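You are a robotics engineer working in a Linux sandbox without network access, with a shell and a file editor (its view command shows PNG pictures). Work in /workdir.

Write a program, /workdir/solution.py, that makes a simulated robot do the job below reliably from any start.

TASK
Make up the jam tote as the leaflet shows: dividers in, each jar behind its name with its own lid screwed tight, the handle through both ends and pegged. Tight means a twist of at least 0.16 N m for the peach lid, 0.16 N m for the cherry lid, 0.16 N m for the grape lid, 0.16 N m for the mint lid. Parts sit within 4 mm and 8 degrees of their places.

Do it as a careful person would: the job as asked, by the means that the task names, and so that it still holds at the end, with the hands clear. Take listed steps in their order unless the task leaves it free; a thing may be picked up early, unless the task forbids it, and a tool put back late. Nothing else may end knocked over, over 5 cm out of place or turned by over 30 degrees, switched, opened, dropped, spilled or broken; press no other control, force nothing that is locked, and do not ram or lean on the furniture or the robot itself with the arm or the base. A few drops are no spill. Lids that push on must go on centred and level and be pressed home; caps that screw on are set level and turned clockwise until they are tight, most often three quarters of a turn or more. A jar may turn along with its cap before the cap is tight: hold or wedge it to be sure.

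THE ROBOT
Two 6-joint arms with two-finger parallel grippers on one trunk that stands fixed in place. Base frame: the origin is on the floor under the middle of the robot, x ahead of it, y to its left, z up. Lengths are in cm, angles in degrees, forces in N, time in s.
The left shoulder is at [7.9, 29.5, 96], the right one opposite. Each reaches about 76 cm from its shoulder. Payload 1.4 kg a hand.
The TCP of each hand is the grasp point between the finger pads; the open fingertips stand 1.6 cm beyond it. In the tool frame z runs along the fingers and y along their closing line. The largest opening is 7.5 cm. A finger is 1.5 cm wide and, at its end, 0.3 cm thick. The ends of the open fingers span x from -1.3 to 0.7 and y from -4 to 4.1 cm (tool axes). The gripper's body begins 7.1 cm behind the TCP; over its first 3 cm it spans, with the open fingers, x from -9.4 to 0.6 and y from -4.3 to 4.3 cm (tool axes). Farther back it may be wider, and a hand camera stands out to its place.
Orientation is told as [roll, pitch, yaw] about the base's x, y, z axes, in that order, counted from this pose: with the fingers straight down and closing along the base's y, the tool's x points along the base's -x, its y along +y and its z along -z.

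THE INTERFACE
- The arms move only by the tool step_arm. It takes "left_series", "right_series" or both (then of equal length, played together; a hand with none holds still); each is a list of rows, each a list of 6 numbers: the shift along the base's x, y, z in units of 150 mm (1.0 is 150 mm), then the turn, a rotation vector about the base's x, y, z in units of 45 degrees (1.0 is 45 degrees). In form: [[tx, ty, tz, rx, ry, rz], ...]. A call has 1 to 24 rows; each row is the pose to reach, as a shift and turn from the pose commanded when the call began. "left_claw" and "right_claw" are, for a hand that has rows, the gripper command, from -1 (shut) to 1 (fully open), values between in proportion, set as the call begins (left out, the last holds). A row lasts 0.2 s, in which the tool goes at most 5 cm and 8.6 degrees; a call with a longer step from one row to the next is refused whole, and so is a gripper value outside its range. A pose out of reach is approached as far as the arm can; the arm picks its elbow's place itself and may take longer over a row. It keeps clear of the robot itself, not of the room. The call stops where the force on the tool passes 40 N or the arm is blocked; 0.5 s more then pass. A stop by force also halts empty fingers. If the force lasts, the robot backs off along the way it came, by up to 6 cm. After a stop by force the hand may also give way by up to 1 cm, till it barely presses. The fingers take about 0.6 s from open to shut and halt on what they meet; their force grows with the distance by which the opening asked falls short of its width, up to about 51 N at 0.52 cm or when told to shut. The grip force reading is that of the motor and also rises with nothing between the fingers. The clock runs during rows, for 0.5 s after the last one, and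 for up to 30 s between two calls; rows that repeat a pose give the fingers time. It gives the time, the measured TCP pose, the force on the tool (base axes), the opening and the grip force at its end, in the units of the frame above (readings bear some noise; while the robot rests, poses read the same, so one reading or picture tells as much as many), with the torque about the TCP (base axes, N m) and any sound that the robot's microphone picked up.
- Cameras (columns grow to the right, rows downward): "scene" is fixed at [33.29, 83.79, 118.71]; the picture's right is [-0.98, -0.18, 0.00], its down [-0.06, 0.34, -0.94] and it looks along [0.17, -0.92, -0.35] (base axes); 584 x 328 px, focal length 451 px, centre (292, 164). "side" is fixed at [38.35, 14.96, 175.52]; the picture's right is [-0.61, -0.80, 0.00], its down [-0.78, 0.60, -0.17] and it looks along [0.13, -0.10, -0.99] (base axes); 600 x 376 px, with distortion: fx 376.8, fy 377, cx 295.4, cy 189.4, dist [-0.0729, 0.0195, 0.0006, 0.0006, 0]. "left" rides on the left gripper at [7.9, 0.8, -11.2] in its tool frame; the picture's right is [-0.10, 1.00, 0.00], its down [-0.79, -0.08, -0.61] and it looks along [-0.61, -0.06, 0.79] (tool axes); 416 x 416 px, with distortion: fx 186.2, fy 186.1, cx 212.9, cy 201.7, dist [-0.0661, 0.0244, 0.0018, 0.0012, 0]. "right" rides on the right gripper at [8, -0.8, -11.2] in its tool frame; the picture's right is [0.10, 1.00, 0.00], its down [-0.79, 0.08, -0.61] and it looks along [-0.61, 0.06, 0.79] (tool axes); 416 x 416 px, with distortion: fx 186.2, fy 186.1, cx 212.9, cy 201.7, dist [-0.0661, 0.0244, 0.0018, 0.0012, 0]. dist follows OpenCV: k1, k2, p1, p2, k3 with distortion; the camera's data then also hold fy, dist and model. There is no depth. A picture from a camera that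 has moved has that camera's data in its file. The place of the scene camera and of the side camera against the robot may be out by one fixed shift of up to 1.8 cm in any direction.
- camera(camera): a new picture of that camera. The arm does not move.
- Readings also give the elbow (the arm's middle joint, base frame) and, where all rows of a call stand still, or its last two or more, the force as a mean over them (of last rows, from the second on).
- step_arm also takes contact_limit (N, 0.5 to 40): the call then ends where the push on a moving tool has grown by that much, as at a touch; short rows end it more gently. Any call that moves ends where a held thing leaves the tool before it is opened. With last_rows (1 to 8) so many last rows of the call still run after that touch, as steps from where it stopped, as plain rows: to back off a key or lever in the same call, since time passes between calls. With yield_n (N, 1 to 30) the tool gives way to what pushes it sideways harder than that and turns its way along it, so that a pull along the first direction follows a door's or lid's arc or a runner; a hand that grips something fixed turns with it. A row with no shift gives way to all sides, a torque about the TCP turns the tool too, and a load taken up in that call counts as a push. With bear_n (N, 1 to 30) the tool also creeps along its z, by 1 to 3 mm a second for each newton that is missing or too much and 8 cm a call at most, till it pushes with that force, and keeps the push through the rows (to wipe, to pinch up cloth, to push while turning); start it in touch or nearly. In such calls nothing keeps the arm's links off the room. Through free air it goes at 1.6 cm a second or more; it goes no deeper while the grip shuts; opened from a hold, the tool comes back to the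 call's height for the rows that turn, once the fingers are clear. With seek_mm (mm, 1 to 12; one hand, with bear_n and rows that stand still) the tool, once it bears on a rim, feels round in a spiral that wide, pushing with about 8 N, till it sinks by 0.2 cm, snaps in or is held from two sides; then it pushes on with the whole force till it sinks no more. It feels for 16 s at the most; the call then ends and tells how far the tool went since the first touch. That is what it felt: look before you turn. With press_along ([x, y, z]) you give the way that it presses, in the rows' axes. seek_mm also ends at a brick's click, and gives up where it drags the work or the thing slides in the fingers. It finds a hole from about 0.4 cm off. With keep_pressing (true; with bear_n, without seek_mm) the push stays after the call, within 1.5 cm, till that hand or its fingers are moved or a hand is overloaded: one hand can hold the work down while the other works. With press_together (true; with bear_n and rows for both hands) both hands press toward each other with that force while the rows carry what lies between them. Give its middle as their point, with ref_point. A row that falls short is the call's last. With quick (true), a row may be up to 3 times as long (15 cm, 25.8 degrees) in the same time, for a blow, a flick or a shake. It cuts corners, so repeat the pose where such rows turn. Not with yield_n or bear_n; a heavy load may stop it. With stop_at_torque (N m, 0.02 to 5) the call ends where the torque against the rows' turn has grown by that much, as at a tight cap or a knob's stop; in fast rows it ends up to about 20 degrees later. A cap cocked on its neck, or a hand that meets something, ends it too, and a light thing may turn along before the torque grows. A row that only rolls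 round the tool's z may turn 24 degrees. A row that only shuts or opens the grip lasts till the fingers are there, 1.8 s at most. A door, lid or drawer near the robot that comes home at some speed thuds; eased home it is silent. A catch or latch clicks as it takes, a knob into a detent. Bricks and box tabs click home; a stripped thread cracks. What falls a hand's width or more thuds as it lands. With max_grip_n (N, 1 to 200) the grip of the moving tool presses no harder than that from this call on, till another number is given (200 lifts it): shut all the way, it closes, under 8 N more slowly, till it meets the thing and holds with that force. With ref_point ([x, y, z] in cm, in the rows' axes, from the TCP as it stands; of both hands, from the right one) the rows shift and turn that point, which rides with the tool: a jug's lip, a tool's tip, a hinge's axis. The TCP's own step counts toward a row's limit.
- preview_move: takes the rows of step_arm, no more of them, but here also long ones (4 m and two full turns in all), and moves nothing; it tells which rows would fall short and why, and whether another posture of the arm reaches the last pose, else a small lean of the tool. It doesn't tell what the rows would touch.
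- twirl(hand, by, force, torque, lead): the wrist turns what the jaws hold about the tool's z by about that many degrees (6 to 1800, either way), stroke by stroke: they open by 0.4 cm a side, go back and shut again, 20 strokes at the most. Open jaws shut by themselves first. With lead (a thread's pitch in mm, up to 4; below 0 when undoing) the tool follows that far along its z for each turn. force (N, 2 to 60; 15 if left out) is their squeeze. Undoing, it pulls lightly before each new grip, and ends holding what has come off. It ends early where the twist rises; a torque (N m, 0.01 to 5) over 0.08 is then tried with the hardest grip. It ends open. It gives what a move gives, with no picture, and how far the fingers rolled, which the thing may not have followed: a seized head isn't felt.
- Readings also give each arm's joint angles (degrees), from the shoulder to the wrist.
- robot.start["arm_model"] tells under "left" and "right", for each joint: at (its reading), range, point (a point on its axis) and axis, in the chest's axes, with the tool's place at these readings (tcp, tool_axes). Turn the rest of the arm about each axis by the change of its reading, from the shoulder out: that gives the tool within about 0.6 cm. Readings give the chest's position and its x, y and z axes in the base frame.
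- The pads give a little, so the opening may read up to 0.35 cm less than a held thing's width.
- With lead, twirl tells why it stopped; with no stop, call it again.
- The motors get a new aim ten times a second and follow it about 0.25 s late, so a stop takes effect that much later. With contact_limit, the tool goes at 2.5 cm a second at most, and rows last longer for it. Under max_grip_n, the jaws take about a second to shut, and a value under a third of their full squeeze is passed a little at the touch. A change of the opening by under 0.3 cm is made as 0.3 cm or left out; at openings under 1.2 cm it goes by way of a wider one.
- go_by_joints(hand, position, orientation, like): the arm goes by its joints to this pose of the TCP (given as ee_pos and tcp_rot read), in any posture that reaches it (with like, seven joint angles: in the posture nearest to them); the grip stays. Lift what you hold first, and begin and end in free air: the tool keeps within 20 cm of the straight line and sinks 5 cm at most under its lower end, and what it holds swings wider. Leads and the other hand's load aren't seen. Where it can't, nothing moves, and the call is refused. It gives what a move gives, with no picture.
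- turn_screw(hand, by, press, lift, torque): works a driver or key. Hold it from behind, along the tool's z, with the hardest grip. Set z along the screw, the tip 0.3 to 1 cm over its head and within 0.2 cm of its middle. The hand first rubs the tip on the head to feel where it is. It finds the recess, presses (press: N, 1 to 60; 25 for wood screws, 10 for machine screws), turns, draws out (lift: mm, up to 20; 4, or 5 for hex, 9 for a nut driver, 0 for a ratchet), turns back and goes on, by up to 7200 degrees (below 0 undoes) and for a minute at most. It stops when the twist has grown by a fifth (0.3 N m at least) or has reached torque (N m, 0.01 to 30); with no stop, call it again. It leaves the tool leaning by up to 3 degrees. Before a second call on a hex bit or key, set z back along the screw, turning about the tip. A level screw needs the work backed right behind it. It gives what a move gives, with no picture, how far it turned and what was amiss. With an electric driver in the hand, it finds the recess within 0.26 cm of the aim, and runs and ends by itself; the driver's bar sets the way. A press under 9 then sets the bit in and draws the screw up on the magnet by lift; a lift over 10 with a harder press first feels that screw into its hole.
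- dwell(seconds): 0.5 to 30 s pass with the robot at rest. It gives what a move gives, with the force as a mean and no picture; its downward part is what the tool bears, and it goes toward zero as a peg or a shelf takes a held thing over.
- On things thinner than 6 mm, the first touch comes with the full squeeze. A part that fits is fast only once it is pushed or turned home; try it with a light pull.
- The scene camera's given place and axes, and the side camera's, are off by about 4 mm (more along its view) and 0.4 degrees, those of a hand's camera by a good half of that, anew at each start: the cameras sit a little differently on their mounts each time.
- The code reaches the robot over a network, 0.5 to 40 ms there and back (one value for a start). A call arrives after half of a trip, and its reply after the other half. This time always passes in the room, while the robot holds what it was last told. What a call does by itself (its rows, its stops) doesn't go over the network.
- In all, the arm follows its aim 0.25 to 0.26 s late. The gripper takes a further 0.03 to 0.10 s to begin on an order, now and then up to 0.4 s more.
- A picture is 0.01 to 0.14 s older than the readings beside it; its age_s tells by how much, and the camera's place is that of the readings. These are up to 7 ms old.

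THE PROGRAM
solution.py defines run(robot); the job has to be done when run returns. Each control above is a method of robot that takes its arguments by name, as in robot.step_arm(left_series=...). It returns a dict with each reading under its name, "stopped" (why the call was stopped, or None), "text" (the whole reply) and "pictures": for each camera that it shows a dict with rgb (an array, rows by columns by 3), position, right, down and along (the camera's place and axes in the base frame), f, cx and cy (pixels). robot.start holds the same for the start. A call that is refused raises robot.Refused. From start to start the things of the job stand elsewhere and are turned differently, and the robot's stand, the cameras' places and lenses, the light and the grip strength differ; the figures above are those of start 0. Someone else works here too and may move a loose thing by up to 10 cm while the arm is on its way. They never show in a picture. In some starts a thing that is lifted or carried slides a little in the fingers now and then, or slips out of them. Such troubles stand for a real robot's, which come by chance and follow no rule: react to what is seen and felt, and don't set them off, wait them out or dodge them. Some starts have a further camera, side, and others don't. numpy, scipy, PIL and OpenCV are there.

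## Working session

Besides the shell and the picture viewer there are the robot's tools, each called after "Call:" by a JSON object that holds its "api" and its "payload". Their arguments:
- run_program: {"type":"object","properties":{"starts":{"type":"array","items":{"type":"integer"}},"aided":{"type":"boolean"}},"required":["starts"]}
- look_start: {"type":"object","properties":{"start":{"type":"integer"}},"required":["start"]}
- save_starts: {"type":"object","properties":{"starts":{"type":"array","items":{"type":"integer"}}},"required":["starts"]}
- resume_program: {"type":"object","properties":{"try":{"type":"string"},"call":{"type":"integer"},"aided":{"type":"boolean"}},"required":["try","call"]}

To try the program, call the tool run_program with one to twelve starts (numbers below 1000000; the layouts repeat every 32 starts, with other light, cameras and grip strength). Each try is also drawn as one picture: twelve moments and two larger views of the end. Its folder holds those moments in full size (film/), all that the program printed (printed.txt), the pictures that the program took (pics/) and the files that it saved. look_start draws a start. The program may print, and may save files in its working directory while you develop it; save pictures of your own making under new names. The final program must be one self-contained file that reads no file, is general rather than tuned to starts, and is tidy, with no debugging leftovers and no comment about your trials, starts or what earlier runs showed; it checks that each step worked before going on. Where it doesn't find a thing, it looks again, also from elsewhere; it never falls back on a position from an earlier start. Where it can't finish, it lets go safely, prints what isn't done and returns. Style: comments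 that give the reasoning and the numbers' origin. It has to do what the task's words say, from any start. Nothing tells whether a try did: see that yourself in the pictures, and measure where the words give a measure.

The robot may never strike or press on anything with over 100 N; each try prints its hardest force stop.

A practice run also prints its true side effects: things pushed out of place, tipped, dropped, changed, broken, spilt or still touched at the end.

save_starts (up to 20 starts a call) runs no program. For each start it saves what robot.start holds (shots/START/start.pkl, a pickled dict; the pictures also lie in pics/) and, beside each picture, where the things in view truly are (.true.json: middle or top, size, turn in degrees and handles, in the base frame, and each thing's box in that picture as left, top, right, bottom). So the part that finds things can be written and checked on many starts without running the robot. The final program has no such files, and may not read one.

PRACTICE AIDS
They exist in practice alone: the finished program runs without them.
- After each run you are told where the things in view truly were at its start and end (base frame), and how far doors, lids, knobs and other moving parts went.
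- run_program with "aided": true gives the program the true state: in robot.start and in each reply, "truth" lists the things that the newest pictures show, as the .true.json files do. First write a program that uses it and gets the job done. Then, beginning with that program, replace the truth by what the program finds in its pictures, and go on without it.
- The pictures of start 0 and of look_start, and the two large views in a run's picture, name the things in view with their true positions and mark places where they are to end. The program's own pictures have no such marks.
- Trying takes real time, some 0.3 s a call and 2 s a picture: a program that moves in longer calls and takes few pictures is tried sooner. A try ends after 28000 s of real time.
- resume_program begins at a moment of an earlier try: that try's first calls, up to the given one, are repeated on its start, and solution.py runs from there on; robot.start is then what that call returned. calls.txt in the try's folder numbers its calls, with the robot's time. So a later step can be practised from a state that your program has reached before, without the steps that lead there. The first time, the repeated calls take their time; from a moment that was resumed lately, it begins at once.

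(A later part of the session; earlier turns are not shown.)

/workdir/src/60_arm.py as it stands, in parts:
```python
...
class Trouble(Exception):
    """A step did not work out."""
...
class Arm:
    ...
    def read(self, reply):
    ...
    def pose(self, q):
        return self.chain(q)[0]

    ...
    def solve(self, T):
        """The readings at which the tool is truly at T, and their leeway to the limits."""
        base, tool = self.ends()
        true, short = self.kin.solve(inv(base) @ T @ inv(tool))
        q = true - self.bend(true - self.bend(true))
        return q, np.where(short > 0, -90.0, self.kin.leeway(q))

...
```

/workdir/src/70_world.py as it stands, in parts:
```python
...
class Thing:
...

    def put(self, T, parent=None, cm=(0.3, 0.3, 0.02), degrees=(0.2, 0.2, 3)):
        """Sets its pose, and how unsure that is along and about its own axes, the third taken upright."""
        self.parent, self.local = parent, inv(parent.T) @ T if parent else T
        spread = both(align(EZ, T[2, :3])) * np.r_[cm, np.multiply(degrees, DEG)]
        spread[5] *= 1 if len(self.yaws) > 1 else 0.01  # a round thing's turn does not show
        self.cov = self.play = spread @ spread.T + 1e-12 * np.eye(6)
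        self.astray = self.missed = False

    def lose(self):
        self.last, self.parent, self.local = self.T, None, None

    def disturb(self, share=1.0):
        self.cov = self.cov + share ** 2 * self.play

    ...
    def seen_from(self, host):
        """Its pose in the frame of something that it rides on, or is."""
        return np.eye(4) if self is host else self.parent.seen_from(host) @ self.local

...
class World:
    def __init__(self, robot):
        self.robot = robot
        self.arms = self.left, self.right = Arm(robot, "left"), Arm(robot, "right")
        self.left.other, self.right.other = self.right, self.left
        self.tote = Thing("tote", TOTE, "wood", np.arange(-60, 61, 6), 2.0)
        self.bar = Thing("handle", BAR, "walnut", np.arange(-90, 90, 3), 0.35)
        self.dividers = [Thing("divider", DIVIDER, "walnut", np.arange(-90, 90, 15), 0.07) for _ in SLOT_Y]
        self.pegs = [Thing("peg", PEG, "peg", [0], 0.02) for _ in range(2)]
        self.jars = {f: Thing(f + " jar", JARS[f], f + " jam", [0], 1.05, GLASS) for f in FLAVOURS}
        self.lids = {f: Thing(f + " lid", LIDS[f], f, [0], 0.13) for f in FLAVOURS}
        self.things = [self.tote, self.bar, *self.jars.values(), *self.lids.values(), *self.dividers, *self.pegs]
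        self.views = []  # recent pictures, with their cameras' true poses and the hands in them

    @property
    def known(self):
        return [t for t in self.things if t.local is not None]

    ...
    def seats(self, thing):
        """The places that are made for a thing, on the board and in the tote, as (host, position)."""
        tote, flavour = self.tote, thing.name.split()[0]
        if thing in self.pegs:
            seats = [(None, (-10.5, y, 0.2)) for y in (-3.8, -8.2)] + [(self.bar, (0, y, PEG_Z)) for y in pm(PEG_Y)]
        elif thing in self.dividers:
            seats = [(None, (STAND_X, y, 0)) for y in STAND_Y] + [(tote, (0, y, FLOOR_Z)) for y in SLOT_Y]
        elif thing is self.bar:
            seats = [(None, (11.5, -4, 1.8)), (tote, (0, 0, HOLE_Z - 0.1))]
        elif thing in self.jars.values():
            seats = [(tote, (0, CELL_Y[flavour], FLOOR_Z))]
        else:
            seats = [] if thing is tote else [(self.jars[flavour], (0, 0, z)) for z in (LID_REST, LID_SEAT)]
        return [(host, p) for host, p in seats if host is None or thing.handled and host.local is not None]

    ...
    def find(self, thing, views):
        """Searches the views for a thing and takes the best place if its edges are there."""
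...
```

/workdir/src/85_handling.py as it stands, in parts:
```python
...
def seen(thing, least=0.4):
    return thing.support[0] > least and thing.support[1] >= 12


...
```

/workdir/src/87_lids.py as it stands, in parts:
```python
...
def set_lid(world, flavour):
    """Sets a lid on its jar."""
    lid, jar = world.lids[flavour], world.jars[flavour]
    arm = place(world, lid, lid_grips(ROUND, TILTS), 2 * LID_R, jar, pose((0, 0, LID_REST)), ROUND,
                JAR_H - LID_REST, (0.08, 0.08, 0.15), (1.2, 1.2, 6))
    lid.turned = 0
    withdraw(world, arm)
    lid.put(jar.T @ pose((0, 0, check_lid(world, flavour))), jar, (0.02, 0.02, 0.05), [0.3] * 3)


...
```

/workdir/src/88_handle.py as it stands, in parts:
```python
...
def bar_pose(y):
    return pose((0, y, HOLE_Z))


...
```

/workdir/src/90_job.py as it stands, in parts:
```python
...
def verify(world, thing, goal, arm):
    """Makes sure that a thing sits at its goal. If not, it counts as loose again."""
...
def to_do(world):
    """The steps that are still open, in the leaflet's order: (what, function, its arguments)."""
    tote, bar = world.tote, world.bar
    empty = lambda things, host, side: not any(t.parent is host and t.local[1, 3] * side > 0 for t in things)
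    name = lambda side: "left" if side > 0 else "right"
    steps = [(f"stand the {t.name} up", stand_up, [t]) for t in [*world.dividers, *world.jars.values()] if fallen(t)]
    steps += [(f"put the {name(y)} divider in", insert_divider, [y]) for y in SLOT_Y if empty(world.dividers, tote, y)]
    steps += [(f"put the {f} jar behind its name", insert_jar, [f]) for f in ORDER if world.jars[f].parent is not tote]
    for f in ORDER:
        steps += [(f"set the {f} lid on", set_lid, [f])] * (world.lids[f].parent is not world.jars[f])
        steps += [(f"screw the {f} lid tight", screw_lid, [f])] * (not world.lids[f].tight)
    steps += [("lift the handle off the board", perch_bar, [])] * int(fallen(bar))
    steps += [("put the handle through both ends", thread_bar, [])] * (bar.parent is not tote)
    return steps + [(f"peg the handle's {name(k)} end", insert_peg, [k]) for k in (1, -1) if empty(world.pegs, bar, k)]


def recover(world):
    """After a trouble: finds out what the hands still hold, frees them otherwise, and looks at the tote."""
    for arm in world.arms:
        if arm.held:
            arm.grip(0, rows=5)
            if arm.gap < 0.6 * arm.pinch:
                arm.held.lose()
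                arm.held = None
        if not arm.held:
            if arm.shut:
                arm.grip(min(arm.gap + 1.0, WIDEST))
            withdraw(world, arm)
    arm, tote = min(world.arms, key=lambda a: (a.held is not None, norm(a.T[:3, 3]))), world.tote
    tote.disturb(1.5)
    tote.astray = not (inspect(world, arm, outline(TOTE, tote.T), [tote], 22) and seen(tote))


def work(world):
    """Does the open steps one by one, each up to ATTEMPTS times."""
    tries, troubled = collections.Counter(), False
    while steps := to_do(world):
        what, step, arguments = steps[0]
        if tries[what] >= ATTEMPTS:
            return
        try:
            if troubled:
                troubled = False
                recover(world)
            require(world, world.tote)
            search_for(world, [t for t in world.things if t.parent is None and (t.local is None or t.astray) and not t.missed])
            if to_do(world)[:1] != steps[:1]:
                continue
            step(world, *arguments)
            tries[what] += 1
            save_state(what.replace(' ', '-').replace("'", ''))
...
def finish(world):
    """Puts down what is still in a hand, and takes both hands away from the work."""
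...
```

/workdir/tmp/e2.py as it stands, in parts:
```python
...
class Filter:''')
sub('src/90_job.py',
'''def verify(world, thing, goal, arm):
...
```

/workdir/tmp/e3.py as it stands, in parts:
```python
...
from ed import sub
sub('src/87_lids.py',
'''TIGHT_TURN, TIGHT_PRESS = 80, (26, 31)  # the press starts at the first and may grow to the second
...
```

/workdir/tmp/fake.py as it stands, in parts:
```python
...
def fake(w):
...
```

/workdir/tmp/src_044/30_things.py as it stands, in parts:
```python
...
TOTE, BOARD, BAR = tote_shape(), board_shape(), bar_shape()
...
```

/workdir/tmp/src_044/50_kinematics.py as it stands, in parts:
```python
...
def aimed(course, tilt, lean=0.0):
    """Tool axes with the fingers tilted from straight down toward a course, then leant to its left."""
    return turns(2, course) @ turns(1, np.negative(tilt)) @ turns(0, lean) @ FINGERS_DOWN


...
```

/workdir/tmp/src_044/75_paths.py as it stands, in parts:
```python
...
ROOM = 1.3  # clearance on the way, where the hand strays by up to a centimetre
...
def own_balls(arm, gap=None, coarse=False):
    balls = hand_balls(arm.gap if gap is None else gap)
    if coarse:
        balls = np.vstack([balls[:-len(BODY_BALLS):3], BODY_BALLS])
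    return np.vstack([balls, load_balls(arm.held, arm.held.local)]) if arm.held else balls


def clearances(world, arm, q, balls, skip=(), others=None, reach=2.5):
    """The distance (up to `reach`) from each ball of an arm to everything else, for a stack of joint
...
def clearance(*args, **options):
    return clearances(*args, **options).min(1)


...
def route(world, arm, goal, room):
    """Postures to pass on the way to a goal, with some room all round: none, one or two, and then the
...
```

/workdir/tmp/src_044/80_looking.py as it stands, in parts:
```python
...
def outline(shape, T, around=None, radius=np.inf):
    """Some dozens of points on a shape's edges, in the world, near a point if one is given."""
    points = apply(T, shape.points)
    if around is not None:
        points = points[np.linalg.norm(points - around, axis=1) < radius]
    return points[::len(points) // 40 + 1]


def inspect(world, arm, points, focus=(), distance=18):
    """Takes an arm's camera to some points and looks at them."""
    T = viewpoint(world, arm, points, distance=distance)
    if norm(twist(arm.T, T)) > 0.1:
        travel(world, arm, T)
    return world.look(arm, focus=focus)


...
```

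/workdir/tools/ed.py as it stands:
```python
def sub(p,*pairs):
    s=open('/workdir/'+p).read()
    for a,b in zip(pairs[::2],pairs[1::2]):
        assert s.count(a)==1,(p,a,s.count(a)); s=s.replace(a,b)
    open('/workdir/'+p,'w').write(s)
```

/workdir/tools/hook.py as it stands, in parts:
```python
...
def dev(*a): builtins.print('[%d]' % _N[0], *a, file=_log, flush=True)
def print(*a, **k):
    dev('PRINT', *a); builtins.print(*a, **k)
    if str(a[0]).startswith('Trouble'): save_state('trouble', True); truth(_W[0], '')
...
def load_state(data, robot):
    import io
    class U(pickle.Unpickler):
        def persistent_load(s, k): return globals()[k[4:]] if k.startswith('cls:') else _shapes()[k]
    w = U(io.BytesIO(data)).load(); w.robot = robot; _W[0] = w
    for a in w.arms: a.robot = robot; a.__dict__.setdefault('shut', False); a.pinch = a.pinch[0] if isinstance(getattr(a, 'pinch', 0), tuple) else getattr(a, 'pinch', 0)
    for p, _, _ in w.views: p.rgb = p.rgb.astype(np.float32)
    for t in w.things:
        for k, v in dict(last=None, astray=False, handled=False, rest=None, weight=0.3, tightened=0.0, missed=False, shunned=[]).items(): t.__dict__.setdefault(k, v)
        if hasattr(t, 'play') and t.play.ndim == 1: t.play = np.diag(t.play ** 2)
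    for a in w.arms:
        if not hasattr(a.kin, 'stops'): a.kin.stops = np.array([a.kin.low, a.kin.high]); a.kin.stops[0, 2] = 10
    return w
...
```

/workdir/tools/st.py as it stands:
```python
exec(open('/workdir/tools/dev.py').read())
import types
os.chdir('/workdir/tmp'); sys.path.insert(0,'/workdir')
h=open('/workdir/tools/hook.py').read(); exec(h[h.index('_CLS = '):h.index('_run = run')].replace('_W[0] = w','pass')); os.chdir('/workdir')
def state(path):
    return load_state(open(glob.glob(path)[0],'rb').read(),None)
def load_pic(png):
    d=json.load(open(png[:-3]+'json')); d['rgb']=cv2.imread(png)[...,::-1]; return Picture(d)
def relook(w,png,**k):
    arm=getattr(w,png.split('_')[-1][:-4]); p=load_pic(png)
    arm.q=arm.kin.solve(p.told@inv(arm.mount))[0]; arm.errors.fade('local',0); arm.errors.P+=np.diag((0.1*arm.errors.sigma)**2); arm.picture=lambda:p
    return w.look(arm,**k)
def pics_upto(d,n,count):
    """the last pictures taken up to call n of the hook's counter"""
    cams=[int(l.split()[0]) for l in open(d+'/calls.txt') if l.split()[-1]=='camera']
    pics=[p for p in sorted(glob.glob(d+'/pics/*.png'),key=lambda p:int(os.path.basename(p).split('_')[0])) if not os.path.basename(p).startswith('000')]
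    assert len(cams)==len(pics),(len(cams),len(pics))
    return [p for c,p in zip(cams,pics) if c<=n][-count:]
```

```bash
cd /workdir && cat tmp/t1.py | head -30; for s in 0 15 6; do echo == $s; ls runs/045_start$s/state* | head -8; grep -n "SCEN\|PRINT\|TRUTH" runs/045_start$s/dev.txt | cut -c1-420 | head -5; done
```

```text
exec(open('/workdir/tmp/fake.py').read())
import time
w=state('runs/044_start139/state_0960*'); fake(w)
t=time.time()
p=[p for p in w.pegs if p.parent is None][0]; print(p.T.round(2), w.tote.T[:3,3])
try:
    insert_peg(w,-1); print(p.T.round(2)); insert_peg(w,-1); print(p.parent)
except Trouble as e: print('TR',e)
print(time.time()-t)
w=state('runs/044_start133/state_0886*'); fake(w)
p=[p for p in w.pegs if p.handled][0]; p.put(p.T,w.bar); home=pose((0,PEG_Y,PEG_Z)); print(twist(home,p.local))
tap(w,p,home); print([a.T[:3,3] for a in w.arms])
w=state('runs/044_start138/state_*set-the-grape*'); fake(w); WIDTH[0]=4.45
screw_lid(w,'grape')
== 0
runs/045_start0/state_0023_trouble.pkl
runs/045_start0/state_0040_trouble.pkl
runs/045_start0/state_0042_trouble.pkl
runs/045_start0/state_0043_trouble.pkl
runs/045_start0/state_0044_trouble.pkl
runs/045_start0/state_0045_trouble.pkl
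runs/045_start0/state_0046_trouble.pkl
runs/045_start0/state_0048_end.pkl
12:[22] SCEN drop at [-6.34  5.27  6.77] 25.14688965522851
13:[23] PRINT Trouble (put the left divider in): (practice) dropped the divider
15:[23] TRUTH divider [45.5, 13.5, 76.4] yaw -90.0 tilt 0; divider [45.5, 8.5, 76.4] yaw -90.0 tilt 0; peach jam jar [61.0, 28.5, 77.4] yaw -90.0 tilt 0; cherry jam jar [45.0, 28.5, 77.4] yaw -90.0 tilt 0; grape jam jar [53.0, 23.0, 77.4] yaw -90.0 tilt 0; mint jam jar [67.5, 22.5, 77.4] yaw -90.0 tilt 0; handle bar [67.5, 2.0, 76.6] yaw -90.0 tilt 0; handle peg [45.5, 2.2, 76.6] yaw -90.0 tilt 0; handle peg [45.5, -
31:[40] PRINT Trouble (stand the divider up): the divider is out of reach
33:[40] TRUTH divider [49.8, 10.4, 75.6] yaw -94.0 tilt 70; divider [45.5, 8.5, 76.4] yaw -90.0 tilt 0; peach jam jar [61.0, 28.5, 77.4] yaw -90.0 tilt 0; cherry jam jar [45.0, 28.5, 77.4] yaw -90.0 tilt 0; grape jam jar [53.0, 23.0, 77.4] yaw -90.0 tilt 0; mint jam jar [67.5, 22.5, 77.4] yaw -90.0 tilt 0; handle bar [67.5, 2.0, 76.6] yaw -90.0 tilt 0; handle peg [45.5, 2.2, 76.6] yaw -90.0 tilt 0; handle peg [45.5, 
== 15
runs/045_start15/state_0026_trouble.pkl
runs/045_start15/state_0033_trouble.pkl
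runs/045_start15/state_0035_trouble.pkl
runs/045_start15/state_0036_trouble.pkl
runs/045_start15/state_0037_trouble.pkl
runs/045_start15/state_0038_trouble.pkl
runs/045_start15/state_0039_trouble.pkl
runs/045_start15/state_0040_end.pkl
13:[25] SCEN drop at [-8.3   6.92  7.2 ] 25.273619739031503
14:[26] PRINT Trouble (put the left divider in): (practice) dropped the divider
16:[26] TRUTH divider [45.5, -1.5, 76.4] yaw -90.0 tilt 0; divider [45.5, -6.5, 76.4] yaw -90.0 tilt 0; peach jam jar [59.6, 14.6, 77.4] yaw 100.0 tilt 0; cherry jam jar [45.0, 13.5, 77.4] yaw -90.0 tilt 0; grape jam jar [52.0, 9.9, 77.4] yaw 68.0 tilt 0; mint jam jar [67.5, 7.5, 77.4] yaw -90.0 tilt 0; handle bar [67.5, -13.0, 76.6] yaw -90.0 tilt 0; handle peg [45.5, -12.8, 76.6] yaw -90.0 tilt 0; handle peg [45.5,
24:[33] PRINT Trouble (stand the divider up): the divider is out of reach
26:[33] TRUTH divider [48.1, 0.2, 75.6] yaw 82.0 tilt 113; divider [45.5, -6.5, 76.4] yaw -90.0 tilt 0; peach jam jar [59.6, 14.6, 77.4] yaw 100.0 tilt 0; cherry jam jar [45.0, 13.5, 77.4] yaw -90.0 tilt 0; grape jam jar [52.0, 9.9, 77.4] yaw 68.0 tilt 0; mint jam jar [67.5, 7.5, 77.4] yaw -90.0 tilt 0; handle bar [67.5, -13.0, 76.6] yaw -90.0 tilt 0; handle peg [45.5, -12.8, 76.6] yaw -90.0 tilt 0; handle peg [45.5,
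== 6
runs/045_start6/state_0023_trouble.pkl
runs/045_start6/state_0058_trouble.pkl
runs/045_start6/state_0083_trouble.pkl
runs/045_start6/state_0115_put-the-left-divider-in.pkl
runs/045_start6/state_0138_trouble.pkl
runs/045_start6/state_0164_trouble.pkl
runs/045_start6/state_0189_trouble.pkl
runs/045_start6/state_0215_trouble.pkl
12:[22] SCEN drop at [-6.69  4.47  6.27] 25.07597466818976
13:[23] PRINT Trouble (put the left divider in): (practice) dropped the divider
15:[23] TRUTH divider [45.5, 3.5, 76.4] yaw -90.0 tilt 0; divider [45.5, -1.5, 76.4] yaw -90.0 tilt 0; peach jam jar [62.2, 18.3, 77.4] yaw -177.0 tilt 0; cherry jam jar [45.0, 18.5, 77.4] yaw -90.0 tilt 0; grape jam jar [53.0, 13.0, 77.4] yaw -90.0 tilt 0; mint jam jar [67.5, 12.5, 77.4] yaw -90.0 tilt 0; handle bar [67.5, -8.0, 76.6] yaw -90.0 tilt 0; handle peg [45.5, -7.8, 76.6] yaw -90.0 tilt 0; handle peg [45.5
50:[58] PRINT Trouble (put the left divider in): the divider was moved
52:[58] TRUTH divider [49.2, -0.3, 75.9] yaw -96.0 tilt 52; divider [45.5, -1.7, 76.4] yaw -90.0 tilt 11; peach jam jar [62.2, 18.3, 77.4] yaw -177.0 tilt 0; cherry jam jar [45.0, 18.5, 77.4] yaw -90.0 tilt 0; grape jam jar [53.0, 13.0, 77.4] yaw -90.0 tilt 0; mint jam jar [67.5, 12.5, 77.4] yaw -90.0 tilt 0; handle bar [67.5, -8.0, 76.6] yaw -90.0 tilt 0; handle peg [45.5, -7.8, 76.6] yaw -90.0 tilt 0; handle peg [4
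```

```bash
cd /workdir && grep -l "left the tool" runs/*/dev.txt | while read f; do echo "== $f"; grep -n -B3 -A3 "left the tool" $f | cut -c1-200 | grep -v TRUTH | head -8; done; ls runs | awk -F_ '{print $1}' | uniq -c | tr '\n' ' '
```

```text
== runs/032_start14/dev.txt
8-[17] look True 0.4s r 0.70/501 [-0.01 -0.05 -0.03] | handle 0.91/67 [ 0.02 -0.01  0.   -0.03  0.02 -0.09]
9-[19] settle calls 2 0.1s (True, array([ 0.04,  0.02,  0.04, -0.22, -0.16, -0.2 ]))
10-[21] pick calls 9 1.3s right handle gap 1.71
11:[22] STOPPED stopped in row 7 (right hand): the held thing left the tool; the commanded pose is now the measured one
12:[22] travel TROUBLE the move with the handle went wrong: stopped in row 7 (right hand): the held thing left the tool; the commanded pose is now the measured one
13-[23] travel calls 1 0.0s left at [-25.2  32.   26.2] course -10 tilt 15 q [  6. -98.  92.  83.   4.  15.] err [0.08 0.08 0.63]
14-[25] travel TROUBLE the move with the handle went wrong: it slipped out
15-[25] PRINT Trouble (put the handle through both ends): the move with the handle went wrong: it slipped out
== runs/033_start9/dev.txt
51-[80] look True 0.3s l 0.60/491 [-0.02  0.01 -0.  ] | peach jar 0.60/75 [ 0.02 -0.01  0.    0.    0.   -0.  ]
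52-[80] settle calls 0 0.0s (True, array([ 0.15, -0.04, -0.06, -0.14,  0.12, -0.2 ]))
53-[83] pick calls 9 1.3s left peach jar gap 3.91
54:[84] STOPPED stopped in row 11 (left hand): the held thing left the tool; the commanded pose is now the measured one
55-[84] TEXT ['heard: thud']
56:[84] travel TROUBLE the move with the peach jar went wrong: stopped in row 11 (left hand): the held thing left the tool; the commanded pose is now the measured one
57-[85] travel calls 1 0.2s right at [-24.4 -27.2  26.2] course 10 tilt 15 q [ -2. -95.  92.  82.  -2. -12.] err [0.43 0.08 1.69]
58-[87] travel TROUBLE the move with the peach jar went wrong: it slipped out
== runs/039_start113/dev.txt
100-[164] look True 0.8s l 0.72/645 [-0.    0.02 -0.02] | grape jar 0.35/89 [ 0.   -0.01 -0.    0.    0.02 -0.  ]
101-[164] settle calls 0 0.0s (True, array([ 0.07, -0.18, -0.04, -0.08, -0.24, -0.34]))
102-[166] pick calls 8 2.4s left grape jar gap 3.77
103:[167] STOPPED stopped in row 6 (left hand): the held thing left the tool; the commanded pose is now the measured one
104-[167] travel TROUBLE the grape jar slipped out
105-[167] PRINT Trouble (put the grape jar behind its name): the grape jar slipped out
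106-[167] STATE trouble
== runs/039_start116/dev.txt
56-[62] travel TROUBLE no free way for the right arm
57-[63] travel calls 1 0.0s right at [ -8.56 -20.01   8.71] course -24 tilt 39 q [ 23. -54.  77.  61.  42.  36.] err [ 3.03  4.37 -2.1 ]
58-[64] look FAILED
59:[65] STOPPED stopped in row 4 (right hand): the held thing left the tool; the commanded pose is now the measured one
60:[65] travel TROUBLE the right arm was stopped: stopped in row 4 (right hand): the held thing left the tool; the commanded pose is now the measured one
61:[65] pick TROUBLE the right arm was stopped: stopped in row 4 (right hand): the held thing left the tool; the commanded pose is now the measured one
62:[65] PRINT Trouble (put the left divider in): the right arm was stopped: stopped in row 4 (right hand): the held thing left the tool; the commanded pose is now the measured one
63-[65] STATE trouble
== runs/040_start15/dev.txt
48-[96] look True 0.1s r 0.70/350 [-0.06  0.05 -0.01] | peach jar 0.60/117 [ 0.01  0.04  0.    0.03 -0.05 -0.  ]
49-[99] look True 0.1s r 0.59/259 [-0.02 -0.   -0.01] | peach jar 0.51/59 [ 0.02  0.    0.   -0.02 -0.    0.  ]
50-[101] settle calls 2 0.0s (True, array([ 0.03,  0.06,  0.12, -0.  ,  0.06,  0.5 ]))
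51:[103] STOPPED stopped in row 6 (right hand): the held thing left the tool; the commanded pose is now the measured one
52-[103] pick TROUBLE the peach jar slipped out
53-[103] PRINT Trouble (put the peach jar behind its name): the peach jar slipped out
54-[103] STATE trouble
== runs/043_start7/dev.txt
7-[15] look True 0.4s l 0.76/1274 [0.39 0.28 0.12] | divider 0.52/42 [ 0.08  0.02  0.   -0.01  0.01  0.06]
8-[18] look True 0.3s l 0.71/1110 [-0.04  0.04 -0.07] | divider 0.61/34 [ 0.01  0.01 -0.   -0.    0.    0.  ]
9-[18] settle calls 0 0.0s (True, array([ 0.04, -0.12, -0.08, -0.21, -0.43, -0.2 ]))
10:[21] STOPPED stopped in row 5 (left hand): the held thing left the tool; the commanded pose is now the measured one
11-[21] pick TROUBLE the divider slipped out
12-[21] PRINT Trouble (put the left divider in): the divider slipped out
13-[21] STATE trouble
== runs/044_start128/dev.txt
420-[745] look True 0.2s r 0.68/310 [-0.03 -0.01  0.03] | handle 0.91/80 [ 0.1  -0.01 -0.    0.09  0.02  0.87]
421-[749] settle calls 4 0.0s (True, array([-0.08, -0.  , -0.04,  0.38,  0.26,  0.1 ]))
422-[751] pick calls 13 1.9s right handle gap 1.73
423:[752] STOPPED stopped in row 7 (right hand): the held thing left the tool; the commanded pose is now the measured one
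424-[752] travel TROUBLE the handle slipped out
425-[752] PRINT Trouble (put the handle through both ends): the handle slipped out
426-[752] STATE trouble
== runs/044_start145/dev.txt
31-[47] look True 0.2s r 0.73/1398 [ 0.05 -0.07 -0.03] | divider 0.53/36 [ 0.13 -0.04 -0.    0.03  0.    0.23]
32-[50] look True 0.2s r 0.69/1205 [0.08 0.05 0.07] | divider 0.48/37 [ 0.04 -0.01  0.   -0.    0.01  0.03]
33-[52] settle calls 2 0.0s (True, array([-0.09, -0.  , -0.  ,  0.25, -0.01, -0.09]))
34:[55] STOPPED stopped in row 5 (right hand): the held thing left the tool; the commanded pose is now the measured one
35-[55] pick TROUBLE the divider slipped out
36-[55] PRINT Trouble (put the right divider in): the divider slipped out
37-[55] STATE trouble
== runs/045_start1/dev.txt
43-[67] settle calls 0 0.0s (True, array([ 0.02, -0.09, -0.01,  0.13, -0.21, -0.14]))
44-[70] pick calls 10 0.9s left mint jar gap 3.64
45-[71] travel calls 1 0.1s right at [-22.2 -27.2  26.2] course 10 tilt 15 q [ -1. -90.  83.  85.  -1. -13.] err [ 0.04 -0.03 -0.07]
46:[72] STOPPED stopped in row 13 (left hand): the held thing left the tool; the commanded pose is now the measured one
47-[72] travel TROUBLE the mint jar slipped out
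48-[72] PRINT Trouble (put the mint jar behind its name): the mint jar slipped out
49-[72] STATE trouble
      1 003       1 004       1 005       1 006       1 007       1 008       3 009       3 010       8 011       1 012       1 013       1 014       1 015       1 016       1 017       1 018       1 019       1 020       1 021       1 022       1 023       1 024       1 025       1 026       1 027       1 028       1 029       1 030       4 031      12 032       4 033      12 034       1 035       1 036       1 037       6 038      12 039      12 040      12 041      12 042       9 043      12 044      12 045 
```

```bash
cd /workdir && tail -n 12 runs/045_start3/dev.txt | cut -c1-250; ls runs/045_start3/state*; cat tmp/fake.py; (OMP_NUM_THREADS=1 timeout 300 python3 tmp/t1.py 2>&1 | tail -5 | cut -c1-200)
```

```text
[89] set_in calls 6 0.7s 
[90] press_home calls 1 0.0s (np.True_, array([-0.25,  0.26,  0.03,  0.49,  0.34,  0.1 ]))
[94] look True 0.6s l 0.86/1167 [-0.04  0.03  0.04] r 0.86/1210 [ 0.03 -0.01 -0.02] | tote 0.88/1360 [ 0.    0.04 -0.01  0.05 -0.03  0.25] | peach jar 0.69/66 [-0.01 -0.02 -0.06 -0.49  0.21  0.26]
[94] verify peach jar [-0.22  0.21 -0.02] 0.5741281510384764 (0.6934226859538178, 66)
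[94] STATE put-the-peach-jar-behind-its-name
[94] travel TROUBLE no free way for the left arm
[94] PRINT Trouble (clearing the left hand): no free way for the left arm
[94] STATE trouble
[94] TRUTH divider [55.9, 11.3, 77.0] yaw -90.0 tilt 0; divider [55.9, 0.7, 77.0] yaw -90.0 tilt 0; peach jam jar [55.6, 14.1, 78.0] yaw -22.0 tilt 0; cherry jam jar [44.5, 27.1, 77.4] yaw 159.0 tilt 0; grape jam jar [53.0, 23.0, 77.4] yaw -90.0 tilt
[95] travel calls 1 0.2s right at [-22.2 -38.4  26.2] course 10 tilt 15 q [ -5. -93.  86.  82.  -5. -18.] err [ 0.09 -0.1   0.04]
[95] PRINT The tote is made up.
[95] STATE end
runs/045_start3/state_0037_put-the-left-divider-in.pkl
runs/045_start3/state_0064_put-the-right-divider-in.pkl
runs/045_start3/state_0074_trouble.pkl
runs/045_start3/state_0094_put-the-peach-jar-behind-its-name.pkl
runs/045_start3/state_0094_trouble.pkl
runs/045_start3/state_0095_end.pkl
# Offline dry run: an ideal robot (goes where told, pictures always fit) to catch coding errors.
exec(open('/workdir/tools/st.py').read())
def dev(*a): print(*a)
def rel(*a): return ''
def save_state(*a): pass
_TW = np.array([1, 1, 1, 57.3, 57.3, 57.3])
CALLS=[0]
def fake(w):
    def send(self, commands, **o):
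        CALLS[0]+=1; c=np.array(commands[-1]); self.command=self.kin.pose(c); self.reply={'stopped':None,'text':''}
        if self.side+'_claw' in o:
            g=(o[self.side+'_claw']+1)*WIDEST/2; self.gap=g if g>0 else GAP(self)
        elif getattr(self,'aim',None) is not None: self.q=self.aim
        else: self.q=self.q+c-self.lastc
        self.aim=None; self.lastc=c
        return True
    f0=Arm.follow
    def follow(self,path,*a,**k): self.aim=np.array(path)[-1]; self.adrift=False; return f0(self,path,*a,**k)
    Arm.send=send; Arm.follow=follow
    def look(self,*arms,focus=()):
        CALLS[0]+=len(arms)
        for t in self.known: t.support=(0.7,100); t.astray=False
        return True
    World.look=look
    w.robot=types.SimpleNamespace(Refused=KeyError)
    for a in w.arms: a.aim=None; a.lastc=a.q
WIDTH=[1.0]
def GAP(arm): return WIDTH[0]
_pick=pick
def pick(world,arm,thing,grip,opening,width): WIDTH[0]=width-0.08; return _pick(world,arm,thing,grip,opening,width)
stroke total 300 + 26 z 4.30 [ 0.01 -0.01] (0.7, 100) 
stroke total 300 + 52 z 4.30 [ 0.01 -0.01] (0.7, 100) 
stroke total 300 + 78 z 4.30 [ 0.01 -0.01] (0.7, 100) 
centred [0. 0.] [ 0.01 -0.01] (0.7, 100) 
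down 4.299999999996156 [ 0.01 -0.01] (0.7, 100) 
```

```bash
cd /workdir && cat src/60_arm.py
```

```text
# ---------------------------------------------------------------- the arms
# Two things are learnt on the way: where the hand truly is for given readings (from pictures), and
# by how much each joint trails its command (from readings). The first guesses are typical values
# measured on this kind of arm.

STIFFNESS = np.array([80, 80, 80, 10, 10, 10]) * DEG  # N m per degree of lag
PLAY = np.array([0.21, 0.06, 0.04, 0.04, 0.1, 0.05])  # degrees by which a link trails its motor
ROW_UNITS = np.array([15] * 3 + [45 * DEG] * 3)
WRIST = np.array([0, 0, 0, 1, 1, 1], bool)


class Trouble(Exception):
    """A step did not work out."""


class NoWay(Trouble):
    """An arm cannot get past the things or the other arm."""


class OutOfReach(Trouble):
    """No hand gets at a thing with the grips that were tried."""


class Filter:
    """A Kalman filter, from (name, first guess, sigma) blocks."""

    def __init__(self, *blocks):
        self.sigma = np.concatenate([sigma for _, _, sigma in blocks]).astype(float)
        self.x = np.concatenate([np.broadcast_to(x, len(sigma)) for _, x, sigma in blocks]).astype(float)
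        self.P = np.diag(self.sigma ** 2)
        ends = np.cumsum([len(sigma) for _, _, sigma in blocks])
        self.at = {name: slice(end - len(sigma), end) for (name, _, sigma), end in zip(blocks, ends)}

    def __getitem__(self, name):
        return self.x[self.at[name]]

    def fade(self, name, keep):
        """Forgets part of a block that holds only nearby."""
        k = np.ones(len(self.x))
        k[self.at[name]] = keep
        self.x *= k
        self.P = k[:, None] * self.P * k + np.diag((1 - k * k) * self.sigma ** 2)

    def observe(self, H, value, noise):
        S = H @ self.P @ H.T + noise
        miss = value - H @ self.x
        S += np.diag(np.maximum((miss / 2.5) ** 2 - np.diag(S), 0))  # outliers count for less
        gain = np.linalg.solve(S, H @ self.P).T
        self.x += gain @ miss
        self.P -= gain @ H @ self.P


class Arm:
    """One arm in the world frame, which is the board's. q holds the links' angles as read."""

    def __init__(self, robot, side):
        self.robot, self.side, self.sign = robot, side, 1 if side == "left" else -1
        self.base = np.eye(4)  # the robot's base in the world, set once the board is found
        self.kin = Kinematics(robot.start, side)
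        self.other = self.held = None
        self.shut = False
        self.pinch = 0.0  # the opening at which the held thing was taken
        self.forget()
        self.lags = Filter(("weight", 0, (0.01, 0.02, 0.03, 0.1, 0.1, 0.01)),
                           ("friction", (0.45, 0.6, 0.7, 0.95, 0.8, 0.88) + PLAY, (0.1, 0.25, 0.25, 0.2, 0.15, 0.1)),
                           ("payload", 0, [0.15]), ("load", (0, 0.1, 0.1, 0.15, 0, 0), (0.01, 0.02, 0.04, 0.08, 0.01, 0.01)),
                           ("rising", 0, (0.08, 0.15, 0.18, 0.18, 0.14, 0.14)), ("falling", 0, (0.08, 0.15, 0.18, 0.18, 0.14, 0.14)))
        self.command = self.tool_in(robot.start)
        self.q = self.kin.solve(self.command)[0]
        self.way = np.zeros(6)  # each joint's last direction
        self.adrift = True  # the commanded pose is not known exactly
        self.lens = Picture(robot.start["pictures"][side])
        self.mount = inv(self.command) @ self.lens.told  # the camera in the tool frame
        self.read(robot.start)

    def tool_in(self, reply):
        R = Rotation.from_euler("xyz", reply[self.side + "_tcp_rot"], degrees=True).as_matrix()
        return pose(reply[self.side + "_ee_pos"], R @ FINGERS_DOWN)

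    def read(self, reply):
        self.gap, self.angles = reply[self.side + "_finger_gap"], reply[self.side + "_joint angles"]
        self.force, self.torque = (np.array(reply[self.side + name]) for name in ("_ft_force", "_wrist_torque"))
        motors = self.kin.solve(self.tool_in(reply))[0]
        q = motors - PLAY * np.clip((self.kin.solve(self.command)[0] - motors) / 0.4, -1, 1)
        moved = np.abs(q - self.q)
        self.errors.fade("local", np.exp(-moved.sum() / 80))
        for name in ("rising", "falling"):
            self.lags.fade(name, np.exp(-moved / 25 - moved.sum() / 400))
        self.q = q

    # -- where the hand truly is

    def forget(self):
        self.errors = Filter(("offset", 0, [2.8] * 6),
                             ("sag", (0, 0.02, 0.07, 0.31, 0.7, 0), (0.01, 0.03, 0.04, 0.1, 0.2, 0.01)),
                             ("local", 0, (0.06, 0.05, 0.06, 0.12, 0.12, 0.12)),
                             ("base", 0, [1.0] * 3 + [0.7 * DEG] * 3),
                             ("tool", 0, [0.08] * 3 + [0.15 * DEG] * 3))

    def ends(self):
        """The robot's base in the world, and the true tool in the nominal one."""
        base, tool = self.errors["base"], self.errors["tool"]
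        return (self.base @ shifted(about(self.kin.base, exp_rot(base[3:])), base[:3]),
                pose(tool[:3], exp_rot(tool[3:])))

    def bend(self, q):
        return self.errors["offset"] + self.errors["local"] + self.errors["sag"] * self.kin.gravity(q)

    def chain(self, q):
        """The true tool pose, joint places and joint axes for readings q."""
        base, tool = self.ends()
        T, points, axes = self.kin.chain(q + self.bend(q))
        return base @ T @ tool, apply(base, points), axes @ base[:3, :3].T

    def pose(self, q):
        return self.chain(q)[0]

    @property
    def T(self):
        return self.pose(self.q)

    def solve(self, T):
        """The readings at which the tool is truly at T, and their leeway to the limits."""
        base, tool = self.ends()
        true, short = self.kin.solve(inv(base) @ T @ inv(tool))
        q = true - self.bend(true - self.bend(true))
        return q, np.where(short > 0, -90.0, self.kin.leeway(q))

    def jacobian(self, q):
        return both(self.ends()[0]) @ self.kin.jacobian(q + self.bend(q))

    def doubt(self):
        """The hand's pose as an unknown for a match."""
        J, T = self.jacobian(self.q), self.T
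        base = both(self.base)
        base[:3, 3:] = np.cross(self.base[:3, :3].T, T[:3, 3] - apply(self.ends()[0], self.kin.base)).T
        H = np.hstack([J, J * self.kin.gravity(self.q), J, base, both(T)])
        spread = np.linalg.cholesky(H @ self.errors.P @ H.T + np.diag([0.015] * 3 + [0.03 * DEG] * 3) ** 2)
        free = Free(T[:3, 3], spread)
        free.gain = self.errors.P @ np.linalg.solve(spread, H).T
        return free

    def learn(self, free):
        """Takes over what a match found out about the hand's pose."""
        found = free.motion() @ self.T
        left = np.linalg.solve(free.spread, np.linalg.solve(free.spread, free.cov).T)
        step = free.gain @ free.z
        self.errors.x += step
        self.errors.P += np.diag((0.05 * step) ** 2) - free.gain @ (np.eye(6) - left) @ free.gain.T
        # The rest is a bending under load or the error of linearising, and holds only here.
        self.errors["local"][:] += np.linalg.solve(self.jacobian(self.q), twist(self.T, found))

    # -- moving

    def lag_terms(self, q, way):
        weight = self.kin.gravity(q)
        per_newton = np.zeros(6)
        if self.held:
            J, lever = self.kin.jacobian(q), self.kin.pose(q)[:3, :3] @ apply(self.held.local, self.held.shape.middle)
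            per_newton = (J[2] + np.cross(J[3:].T, lever)[:, 2]) * 0.01 / DEG / STIFFNESS
        return np.column_stack([np.diag(weight), np.diag(way), per_newton, np.diag(way * np.abs(weight)),
                                np.diag(way > 0), np.diag(way < 0)])

    def lag(self, q, way):
        return self.lag_terms(q, way) @ self.lags.x

    def noise(self, q):
        """The covariance with which moving joints miss their aims. The controller's own error is in
        the tool's pose, so a straight elbow magnifies it in the joints."""
        spread = np.linalg.solve(self.kin.jacobian(q), np.diag([0.05] * 3 + [0.09 * DEG] * 3))
        return spread @ spread.T + np.diag([0.04, 0.06, 0.06, 0.08, 0.08, 0.08]) ** 2

    def anchor(self):
        """Rows count from the commanded pose, which no reading tells after a stop. A move by joints
        to where the arm rests makes it known again."""
        command = self.kin.pose(self.kin.within(self.q + self.lag(self.q, np.zeros(6))))
        angles = Rotation.from_matrix(command[:3, :3] @ FINGERS_DOWN).as_euler("xyz", degrees=True)
        try:
            self.reply = self.robot.go_by_joints(hand=self.side, position=command[:3, 3].tolist(),
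                                                 orientation=angles.tolist(), like=list(self.angles))
        except self.robot.Refused:
            return
        self.command, self.way, self.adrift = command, np.zeros(6), bool(self.reply["stopped"])
        self.read(self.reply)

    def send(self, commands, **options):
        """Plays commanded joint angles, with rows put in wherever a step would be too long."""
        path, last, pace = [], self.kin.solve(self.command)[0], 3.35 if options.get("quick") else 1
        for c in self.kin.within(commands):
            step = twist(self.kin.pose(last), self.kin.pose(c))
            n = int(max(norm(step[:3]) / 4.4, norm(step[3:]) / (7.5 * DEG), np.abs(c - last).max() / 9) / pace) + 1
            path += list(self.kin.pose(np.linspace(last, c, n + 1)[1:]))
            last = c
        while path:
            part, path = path[:24], path[24:]
            rows = [(twist(self.command, T) / ROW_UNITS).tolist() for T in part]
            try:
                reply = self.robot.step_arm(**{self.side + "_series": rows}, **options)
            except self.robot.Refused as reason:
                raise Trouble(f"a move was refused: {reason}")
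            self.command = part[-1]
            lost = reply["stopped"] or "out of reach" in reply["text"]
            for arm in (self, self.other) if lost else ():  # the controller now aims at about where they are
                arm.command, arm.adrift = arm.tool_in(reply), True
            self.read(reply)
            self.other.read(reply)
            if lost:
                break
        self.reply = reply
        return not lost

    def follow(self, path, push=None, joints=None, free=True, hold=1, **options):
        """Moves through joint angles, each command leading by the joint's lag. `push` is a wrench
        (N, N m) to exert, or one for each row; `joints` are those that may move, and `free` says
        that the hand meets nothing, so that the lags can be learnt."""
        if self.adrift:
            self.anchor()
        start, resting = self.q, self.kin.solve(self.command)[0]
        pushes = np.broadcast_to(0 if push is None else push, (len(path), 6)) * [0.01, 0.01, 0.01, 1, 1, 1] / DEG
        path = np.vstack([start, path])
        moves = np.ptp(path, axis=0) > 0.08 if joints is None else joints
        way, turned, commands = self.way.copy(), start.copy(), []
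        for before, q, wrench in zip(path, path[1:], pushes):
            now = np.where(moves & (np.abs(q - before) > 1e-3), np.sign(q - before), way)
            turned = np.where(now != way, before, turned)
            way = now
            lead = self.lag(q, way) + self.jacobian(q).T @ wrench * (1 / STIFFNESS + self.errors["sag"])
            for at in (q,) if commands else (before, q):  # the first row takes up the slack
                commands.append(np.where(moves | (push is not None), at + lead, resting))
        done = self.send(commands + commands[-1:] * hold, **options)
        self.way = way
        self.check_load()
        went = (self.q - turned) * way
        k = moves & (went > 0.2) & ((path[-1] - turned) * way > 0.7)  # shorter moves end within the friction
        if free and push is None and k.any() and not self.adrift:
            self.lags.observe(self.lag_terms(self.q, way)[k], (commands[-1] - self.q)[k], self.noise(self.q)[np.ix_(k, k)])
        return done

    def check_load(self):
        if self.held and ("left the tool" in (self.reply["stopped"] or "") or self.gap < 0.6 * self.pinch):
            raise Trouble(f"the {self.held.name} slipped out")

    def carry_on(self, goal):
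        """Adds a move to the standing command. Joints that go on the way they came then start together."""
        commands = self.kin.solve(self.command)[0] + self.line(goal, 0.5) - self.q
        self.send([*commands, commands[-1]])
        self.check_load()

    def line(self, goal, step=1.0, point=(0, 0, 0)):
        """Joint angles that take the tool to a pose, or as far toward it as the arm reaches, while
        a point of the tool goes straight."""
        shift = pose(point)
        start = self.T @ shift
        x = twist(start, goal @ shift)
        n = int(max(norm(x[:3]) / step, norm(x[3:]) / (3 * step * DEG)) + 1.5)
        q, leeway = self.solve(np.array([twisted(start, u * x) @ inv(shift) for u in eased(n)]))
        within = np.logical_and.accumulate(leeway > min(self.kin.leeway(self.q), 0) - 3)
        return q[within] if within[0] else self.q[None]

    def grip(self, gap, rows=4):
        """Opens to a gap, or shuts fully when it is 0."""
        here, self.shut = self.kin.solve(self.command)[0], gap == 0
        self.send([here] * rows, max_grip_n=200, **{self.side + "_claw": 2 * gap / WIDEST - 1})

    def picture(self):
        return Picture(self.robot.camera(camera=self.side)["pictures"][self.side])


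def eased(n):
    """n shares of a way, from the first step to the end, that start and stop gently."""
    u = np.arange(1, n + 1) / n
    return 1 - (1 - u) ** 2.3 * (1 + 1.6 * u)


def both(T):
    """Turns a twist by a pose's rotation."""
    return np.kron(np.eye(2), T[:3, :3])
```

```bash
cd /workdir && cat > tmp/t2.py <<'EOF'
exec(open('/workdir/tmp/fake.py').read())
w=state('runs/045_start3/state_0094_trouble*'); fake(w)
a=w.left
print(a.T[:3,3], a.q, w.right.T[:3,3])
b=own_balls(a,coarse=True)
c=clearances(w,a,a.q,b)[0]; print(c.min(), c.argmin(), len(b), clearance(w,a,a.q,b,others=[]))
T = a.base @ pose((34, a.sign * 32, 101), aimed(-a.sign * 10, 15)); g=a.solve(T)[0]
print(T[:3,3],clearance(w,a,g,b))
q=np.linspace(a.q,g,15); print(clearance(w,a,q,b), clearance(w,a,q,b,others=[]))
for i in range(4): print(route(w,a,g,ROOM) is not None)
EOF
OMP_NUM_THREADS=1 python3 tmp/t2.py; grep -n "PRINT" -B6 runs/045_start3/dev.txt | grep -v TRUTH | cut -c1-220 | head -12
```

```text
[-1.55  6.43 12.85] [-30.11 -36.15  40.44  76.41 -46.4  -73.54] [-20.61   1.26  12.41]
1.4189473232774261 0 89 [1.42]
[-22.2  25.6  26.2] [2.5]
[ 1.42  0.31 -1.21 -2.99 -2.22 -0.19  2.27  2.5   2.5   2.5   2.5   2.5   2.5   2.5   2.5 ] [1.42 1.68 1.89 2.5  2.5  2.5  2.5  2.5  2.5  2.5  2.5  2.5  2.5  2.5  2.5 ]
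True
False
True
False
41-[67] travel calls 2 0.5s left at [ 4.54 22.72  9.29] course -15 tilt 45 q [  0. -49.  76.  20.  10.  14.] err [-0.16 -0.04 -0.1 ]
42-[68] look True 0.2s l 0.78/612 [ 0.04  0.12 -0.01] | peach jar 0.77/107 [-0.06 -0.06  0.   -0.01 -0.02  0.  ]
43-[71] look True 0.2s l 0.73/629 [-0.03 -0.   -0.01] | peach jar 0.69/96 [ 0.03  0.02  0.    0.01 -0.01 -0.  ]
44-[71] settle calls 0 0.0s (True, array([ 0.14, -0.04, -0.07, -0.07, -0.13, -0.12]))
45-[74] pick calls 10 1.2s left peach jar gap 3.63
46-[74] travel TROUBLE out of the left arm's reach
47:[74] PRINT Trouble (put the peach jar behind its name): out of the left arm's reach
--
60-[89] set_in calls 6 0.7s 
61-[90] press_home calls 1 0.0s (np.True_, array([-0.25,  0.26,  0.03,  0.49,  0.34,  0.1 ]))
62-[94] look True 0.6s l 0.86/1167 [-0.04  0.03  0.04] r 0.86/1210 [ 0.03 -0.01 -0.02] | tote 0.88/1360 [ 0.    0.04 -0.01  0.05 -0.03  0.25] | peach jar 0.69/66 [-0.01 -0.02 -0.06 -0.49  0.21  0.26]
63-[94] verify peach jar [-0.22  0.21 -0.02] 0.5741281510384764 (0.6934226859538178, 66)
```

```bash
cd /workdir
cat > tmp/e4.py <<'EOF'
exec(open('/workdir/tools/ed.py').read())
sub('src/90_job.py', '''    for arm in world.arms:
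        try:
            if arm.held and not (arm.held is world.bar''', '''    for arm in 2 * world.arms:  # one may have to make way for the other
        try:
            if arm.held and not (arm.held is world.bar''',
'''    tote.astray = not (inspect(world, arm, outline(TOTE, tote.T), [tote], 22) and seen(tote))
''', '''    tote.astray = not (inspect(world, arm, outline(TOTE, tote.T), [tote], 22) and seen(tote))
    if world.bar.parent is tote and not tote.astray:
        verify(world, world.bar, bar_pose(0), arm)


def review(world):
    """At the end each hand looks at its half of the tote, since a later step may have undone an earlier one."""
    tote, bar = world.tote, world.bar
    for arm in world.arms:
        half = [t for t in [*world.lids.values(), *world.pegs] if t.seen_from(tote)[1, 3] * arm.sign > 0]
        for thing in [tote, bar, *half]:
            thing.disturb()
        if not inspect(world, arm, np.vstack([outline(t.shape, t.T) for t in half]), [tote, bar, *half]):
            raise Trouble("the pictures do not fit")
        dev('review', *[(t.name, t.support, t.seen_from(tote)[:3, 3]) for t in [bar, *half]])
        for thing in filter(absent, [bar, *half]):
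            thing.lose()
            raise Trouble(f"the {thing.name} does not show in its place")
    tote.tight = True
''',
'''    return steps + [(f"peg the handle's {name(k)} end", insert_peg, [k]) for k in (1, -1) if empty(world.pegs, bar, k)]
''', '''    steps += [(f"peg the handle's {name(k)} end", insert_peg, [k]) for k in (1, -1) if empty(world.pegs, bar, k)]
    return steps + [("look the tote over", review, [])] * (not tote.tight)
''')
EOF
python3 tmp/e4.py; sed -n 1,20p tools/ed.py; grep -n "def lose" -A3 src/70_world.py
```

```text
def sub(p,*pairs):
    s=open('/workdir/'+p).read()
    for a,b in zip(pairs[::2],pairs[1::2]):
        assert s.count(a)==1,(p,a,s.count(a)); s=s.replace(a,b)
    open('/workdir/'+p,'w').write(s)
37:    def lose(self):
38-        self.last, self.parent, self.local = self.T, None, None
39-
40-    def disturb(self, share=1.0):
```

```bash
cd /workdir && cat > tmp/e5.py <<'EOF'
exec(open('/workdir/tools/ed.py').read())
sub('src/90_job.py', 'tote.tight = True', 'world.reviewed = True', '(not tote.tight)', '(not world.reviewed)')
sub('src/87_lids.py', '    lid.turned = 0\n', '    lid.turned, lid.tight = 0, False\n')
sub('src/70_world.py', '''    def put(self, T, parent=None''', '''    @property
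    def known(self):
        return self.local is not None and (not isinstance(self.parent, Thing) or self.parent.known)

    def put(self, T, parent=None''',
'return [t for t in self.things if t.local is not None]', 'return [t for t in self.things if t.known]',
'thing.handled and host.local is not None]', 'thing.handled and host.known]',
'''true poses and the hands in them
''', '''true poses and the hands in them
        self.reviewed = False
''')
sub('tools/hook.py', "w.robot = robot; _W[0] = w", "w.robot = robot; w.__dict__.setdefault('reviewed', False); _W[0] = w")
EOF
python3 tmp/e5.py && cat > tmp/t2.py <<'EOF'
exec(open('/workdir/tmp/fake.py').read())
w=state(sorted(glob.glob('runs/044_start132/state_*peg*'))[-1]); fake(w)
print([s[0] for s in to_do(w)])
work(w); print([s[0] for s in to_do(w)]); recover(w); finish(w)
w.bar.lose(); print(len(w.known), [s[0] for s in to_do(w)]); recover(w)
EOF
OMP_NUM_THREADS=1 python3 tmp/t2.py 2>&1 | cut -c1-300; python3 tools/build.py tools/hook.py; tail -c 300 solution.py; grep -c "_spec\|_V=" solution.py
```

```text
['look the tote over']
review ('handle', (0.7, 100), array([ 0.01,  0.07, 10.6 ])) ('peach lid', (0.7, 100), array([-0.22,  7.76,  4.91])) ('cherry lid', (0.7, 100), array([-0.16,  2.59,  4.91])) ('peg', (0.7, 100), array([ 0.11, 12.04,  9.45]))
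review ('handle', (0.7, 100), array([ 0.01,  0.07, 10.6 ])) ('grape lid', (0.7, 100), array([ 0.2 , -2.94,  4.87])) ('mint lid', (0.7, 100), array([ 0.16, -8.  ,  4.91])) ('peg', (0.7, 100), array([ -0.05, -11.86,   9.4 ]))
[]
verify handle [ 0.01  0.07 -0.1 ] 0.10067718864553693 (0.7, 100)
11 ['put the handle through both ends']
f.side[0], 'q', self.q.round(1), 'asked', goal - q0, 'first', np.array(path)[0] - q0, 'miss', self.q - goal, 'j', ''.join(map(str, joints * 1)) if joints is not None else '-', 'xyz miss', twist(self.pose(goal), self.T)[:3], 'F', self.force, file=_log2, flush=True)
    return r
Arm.follow = _follow2
0
```

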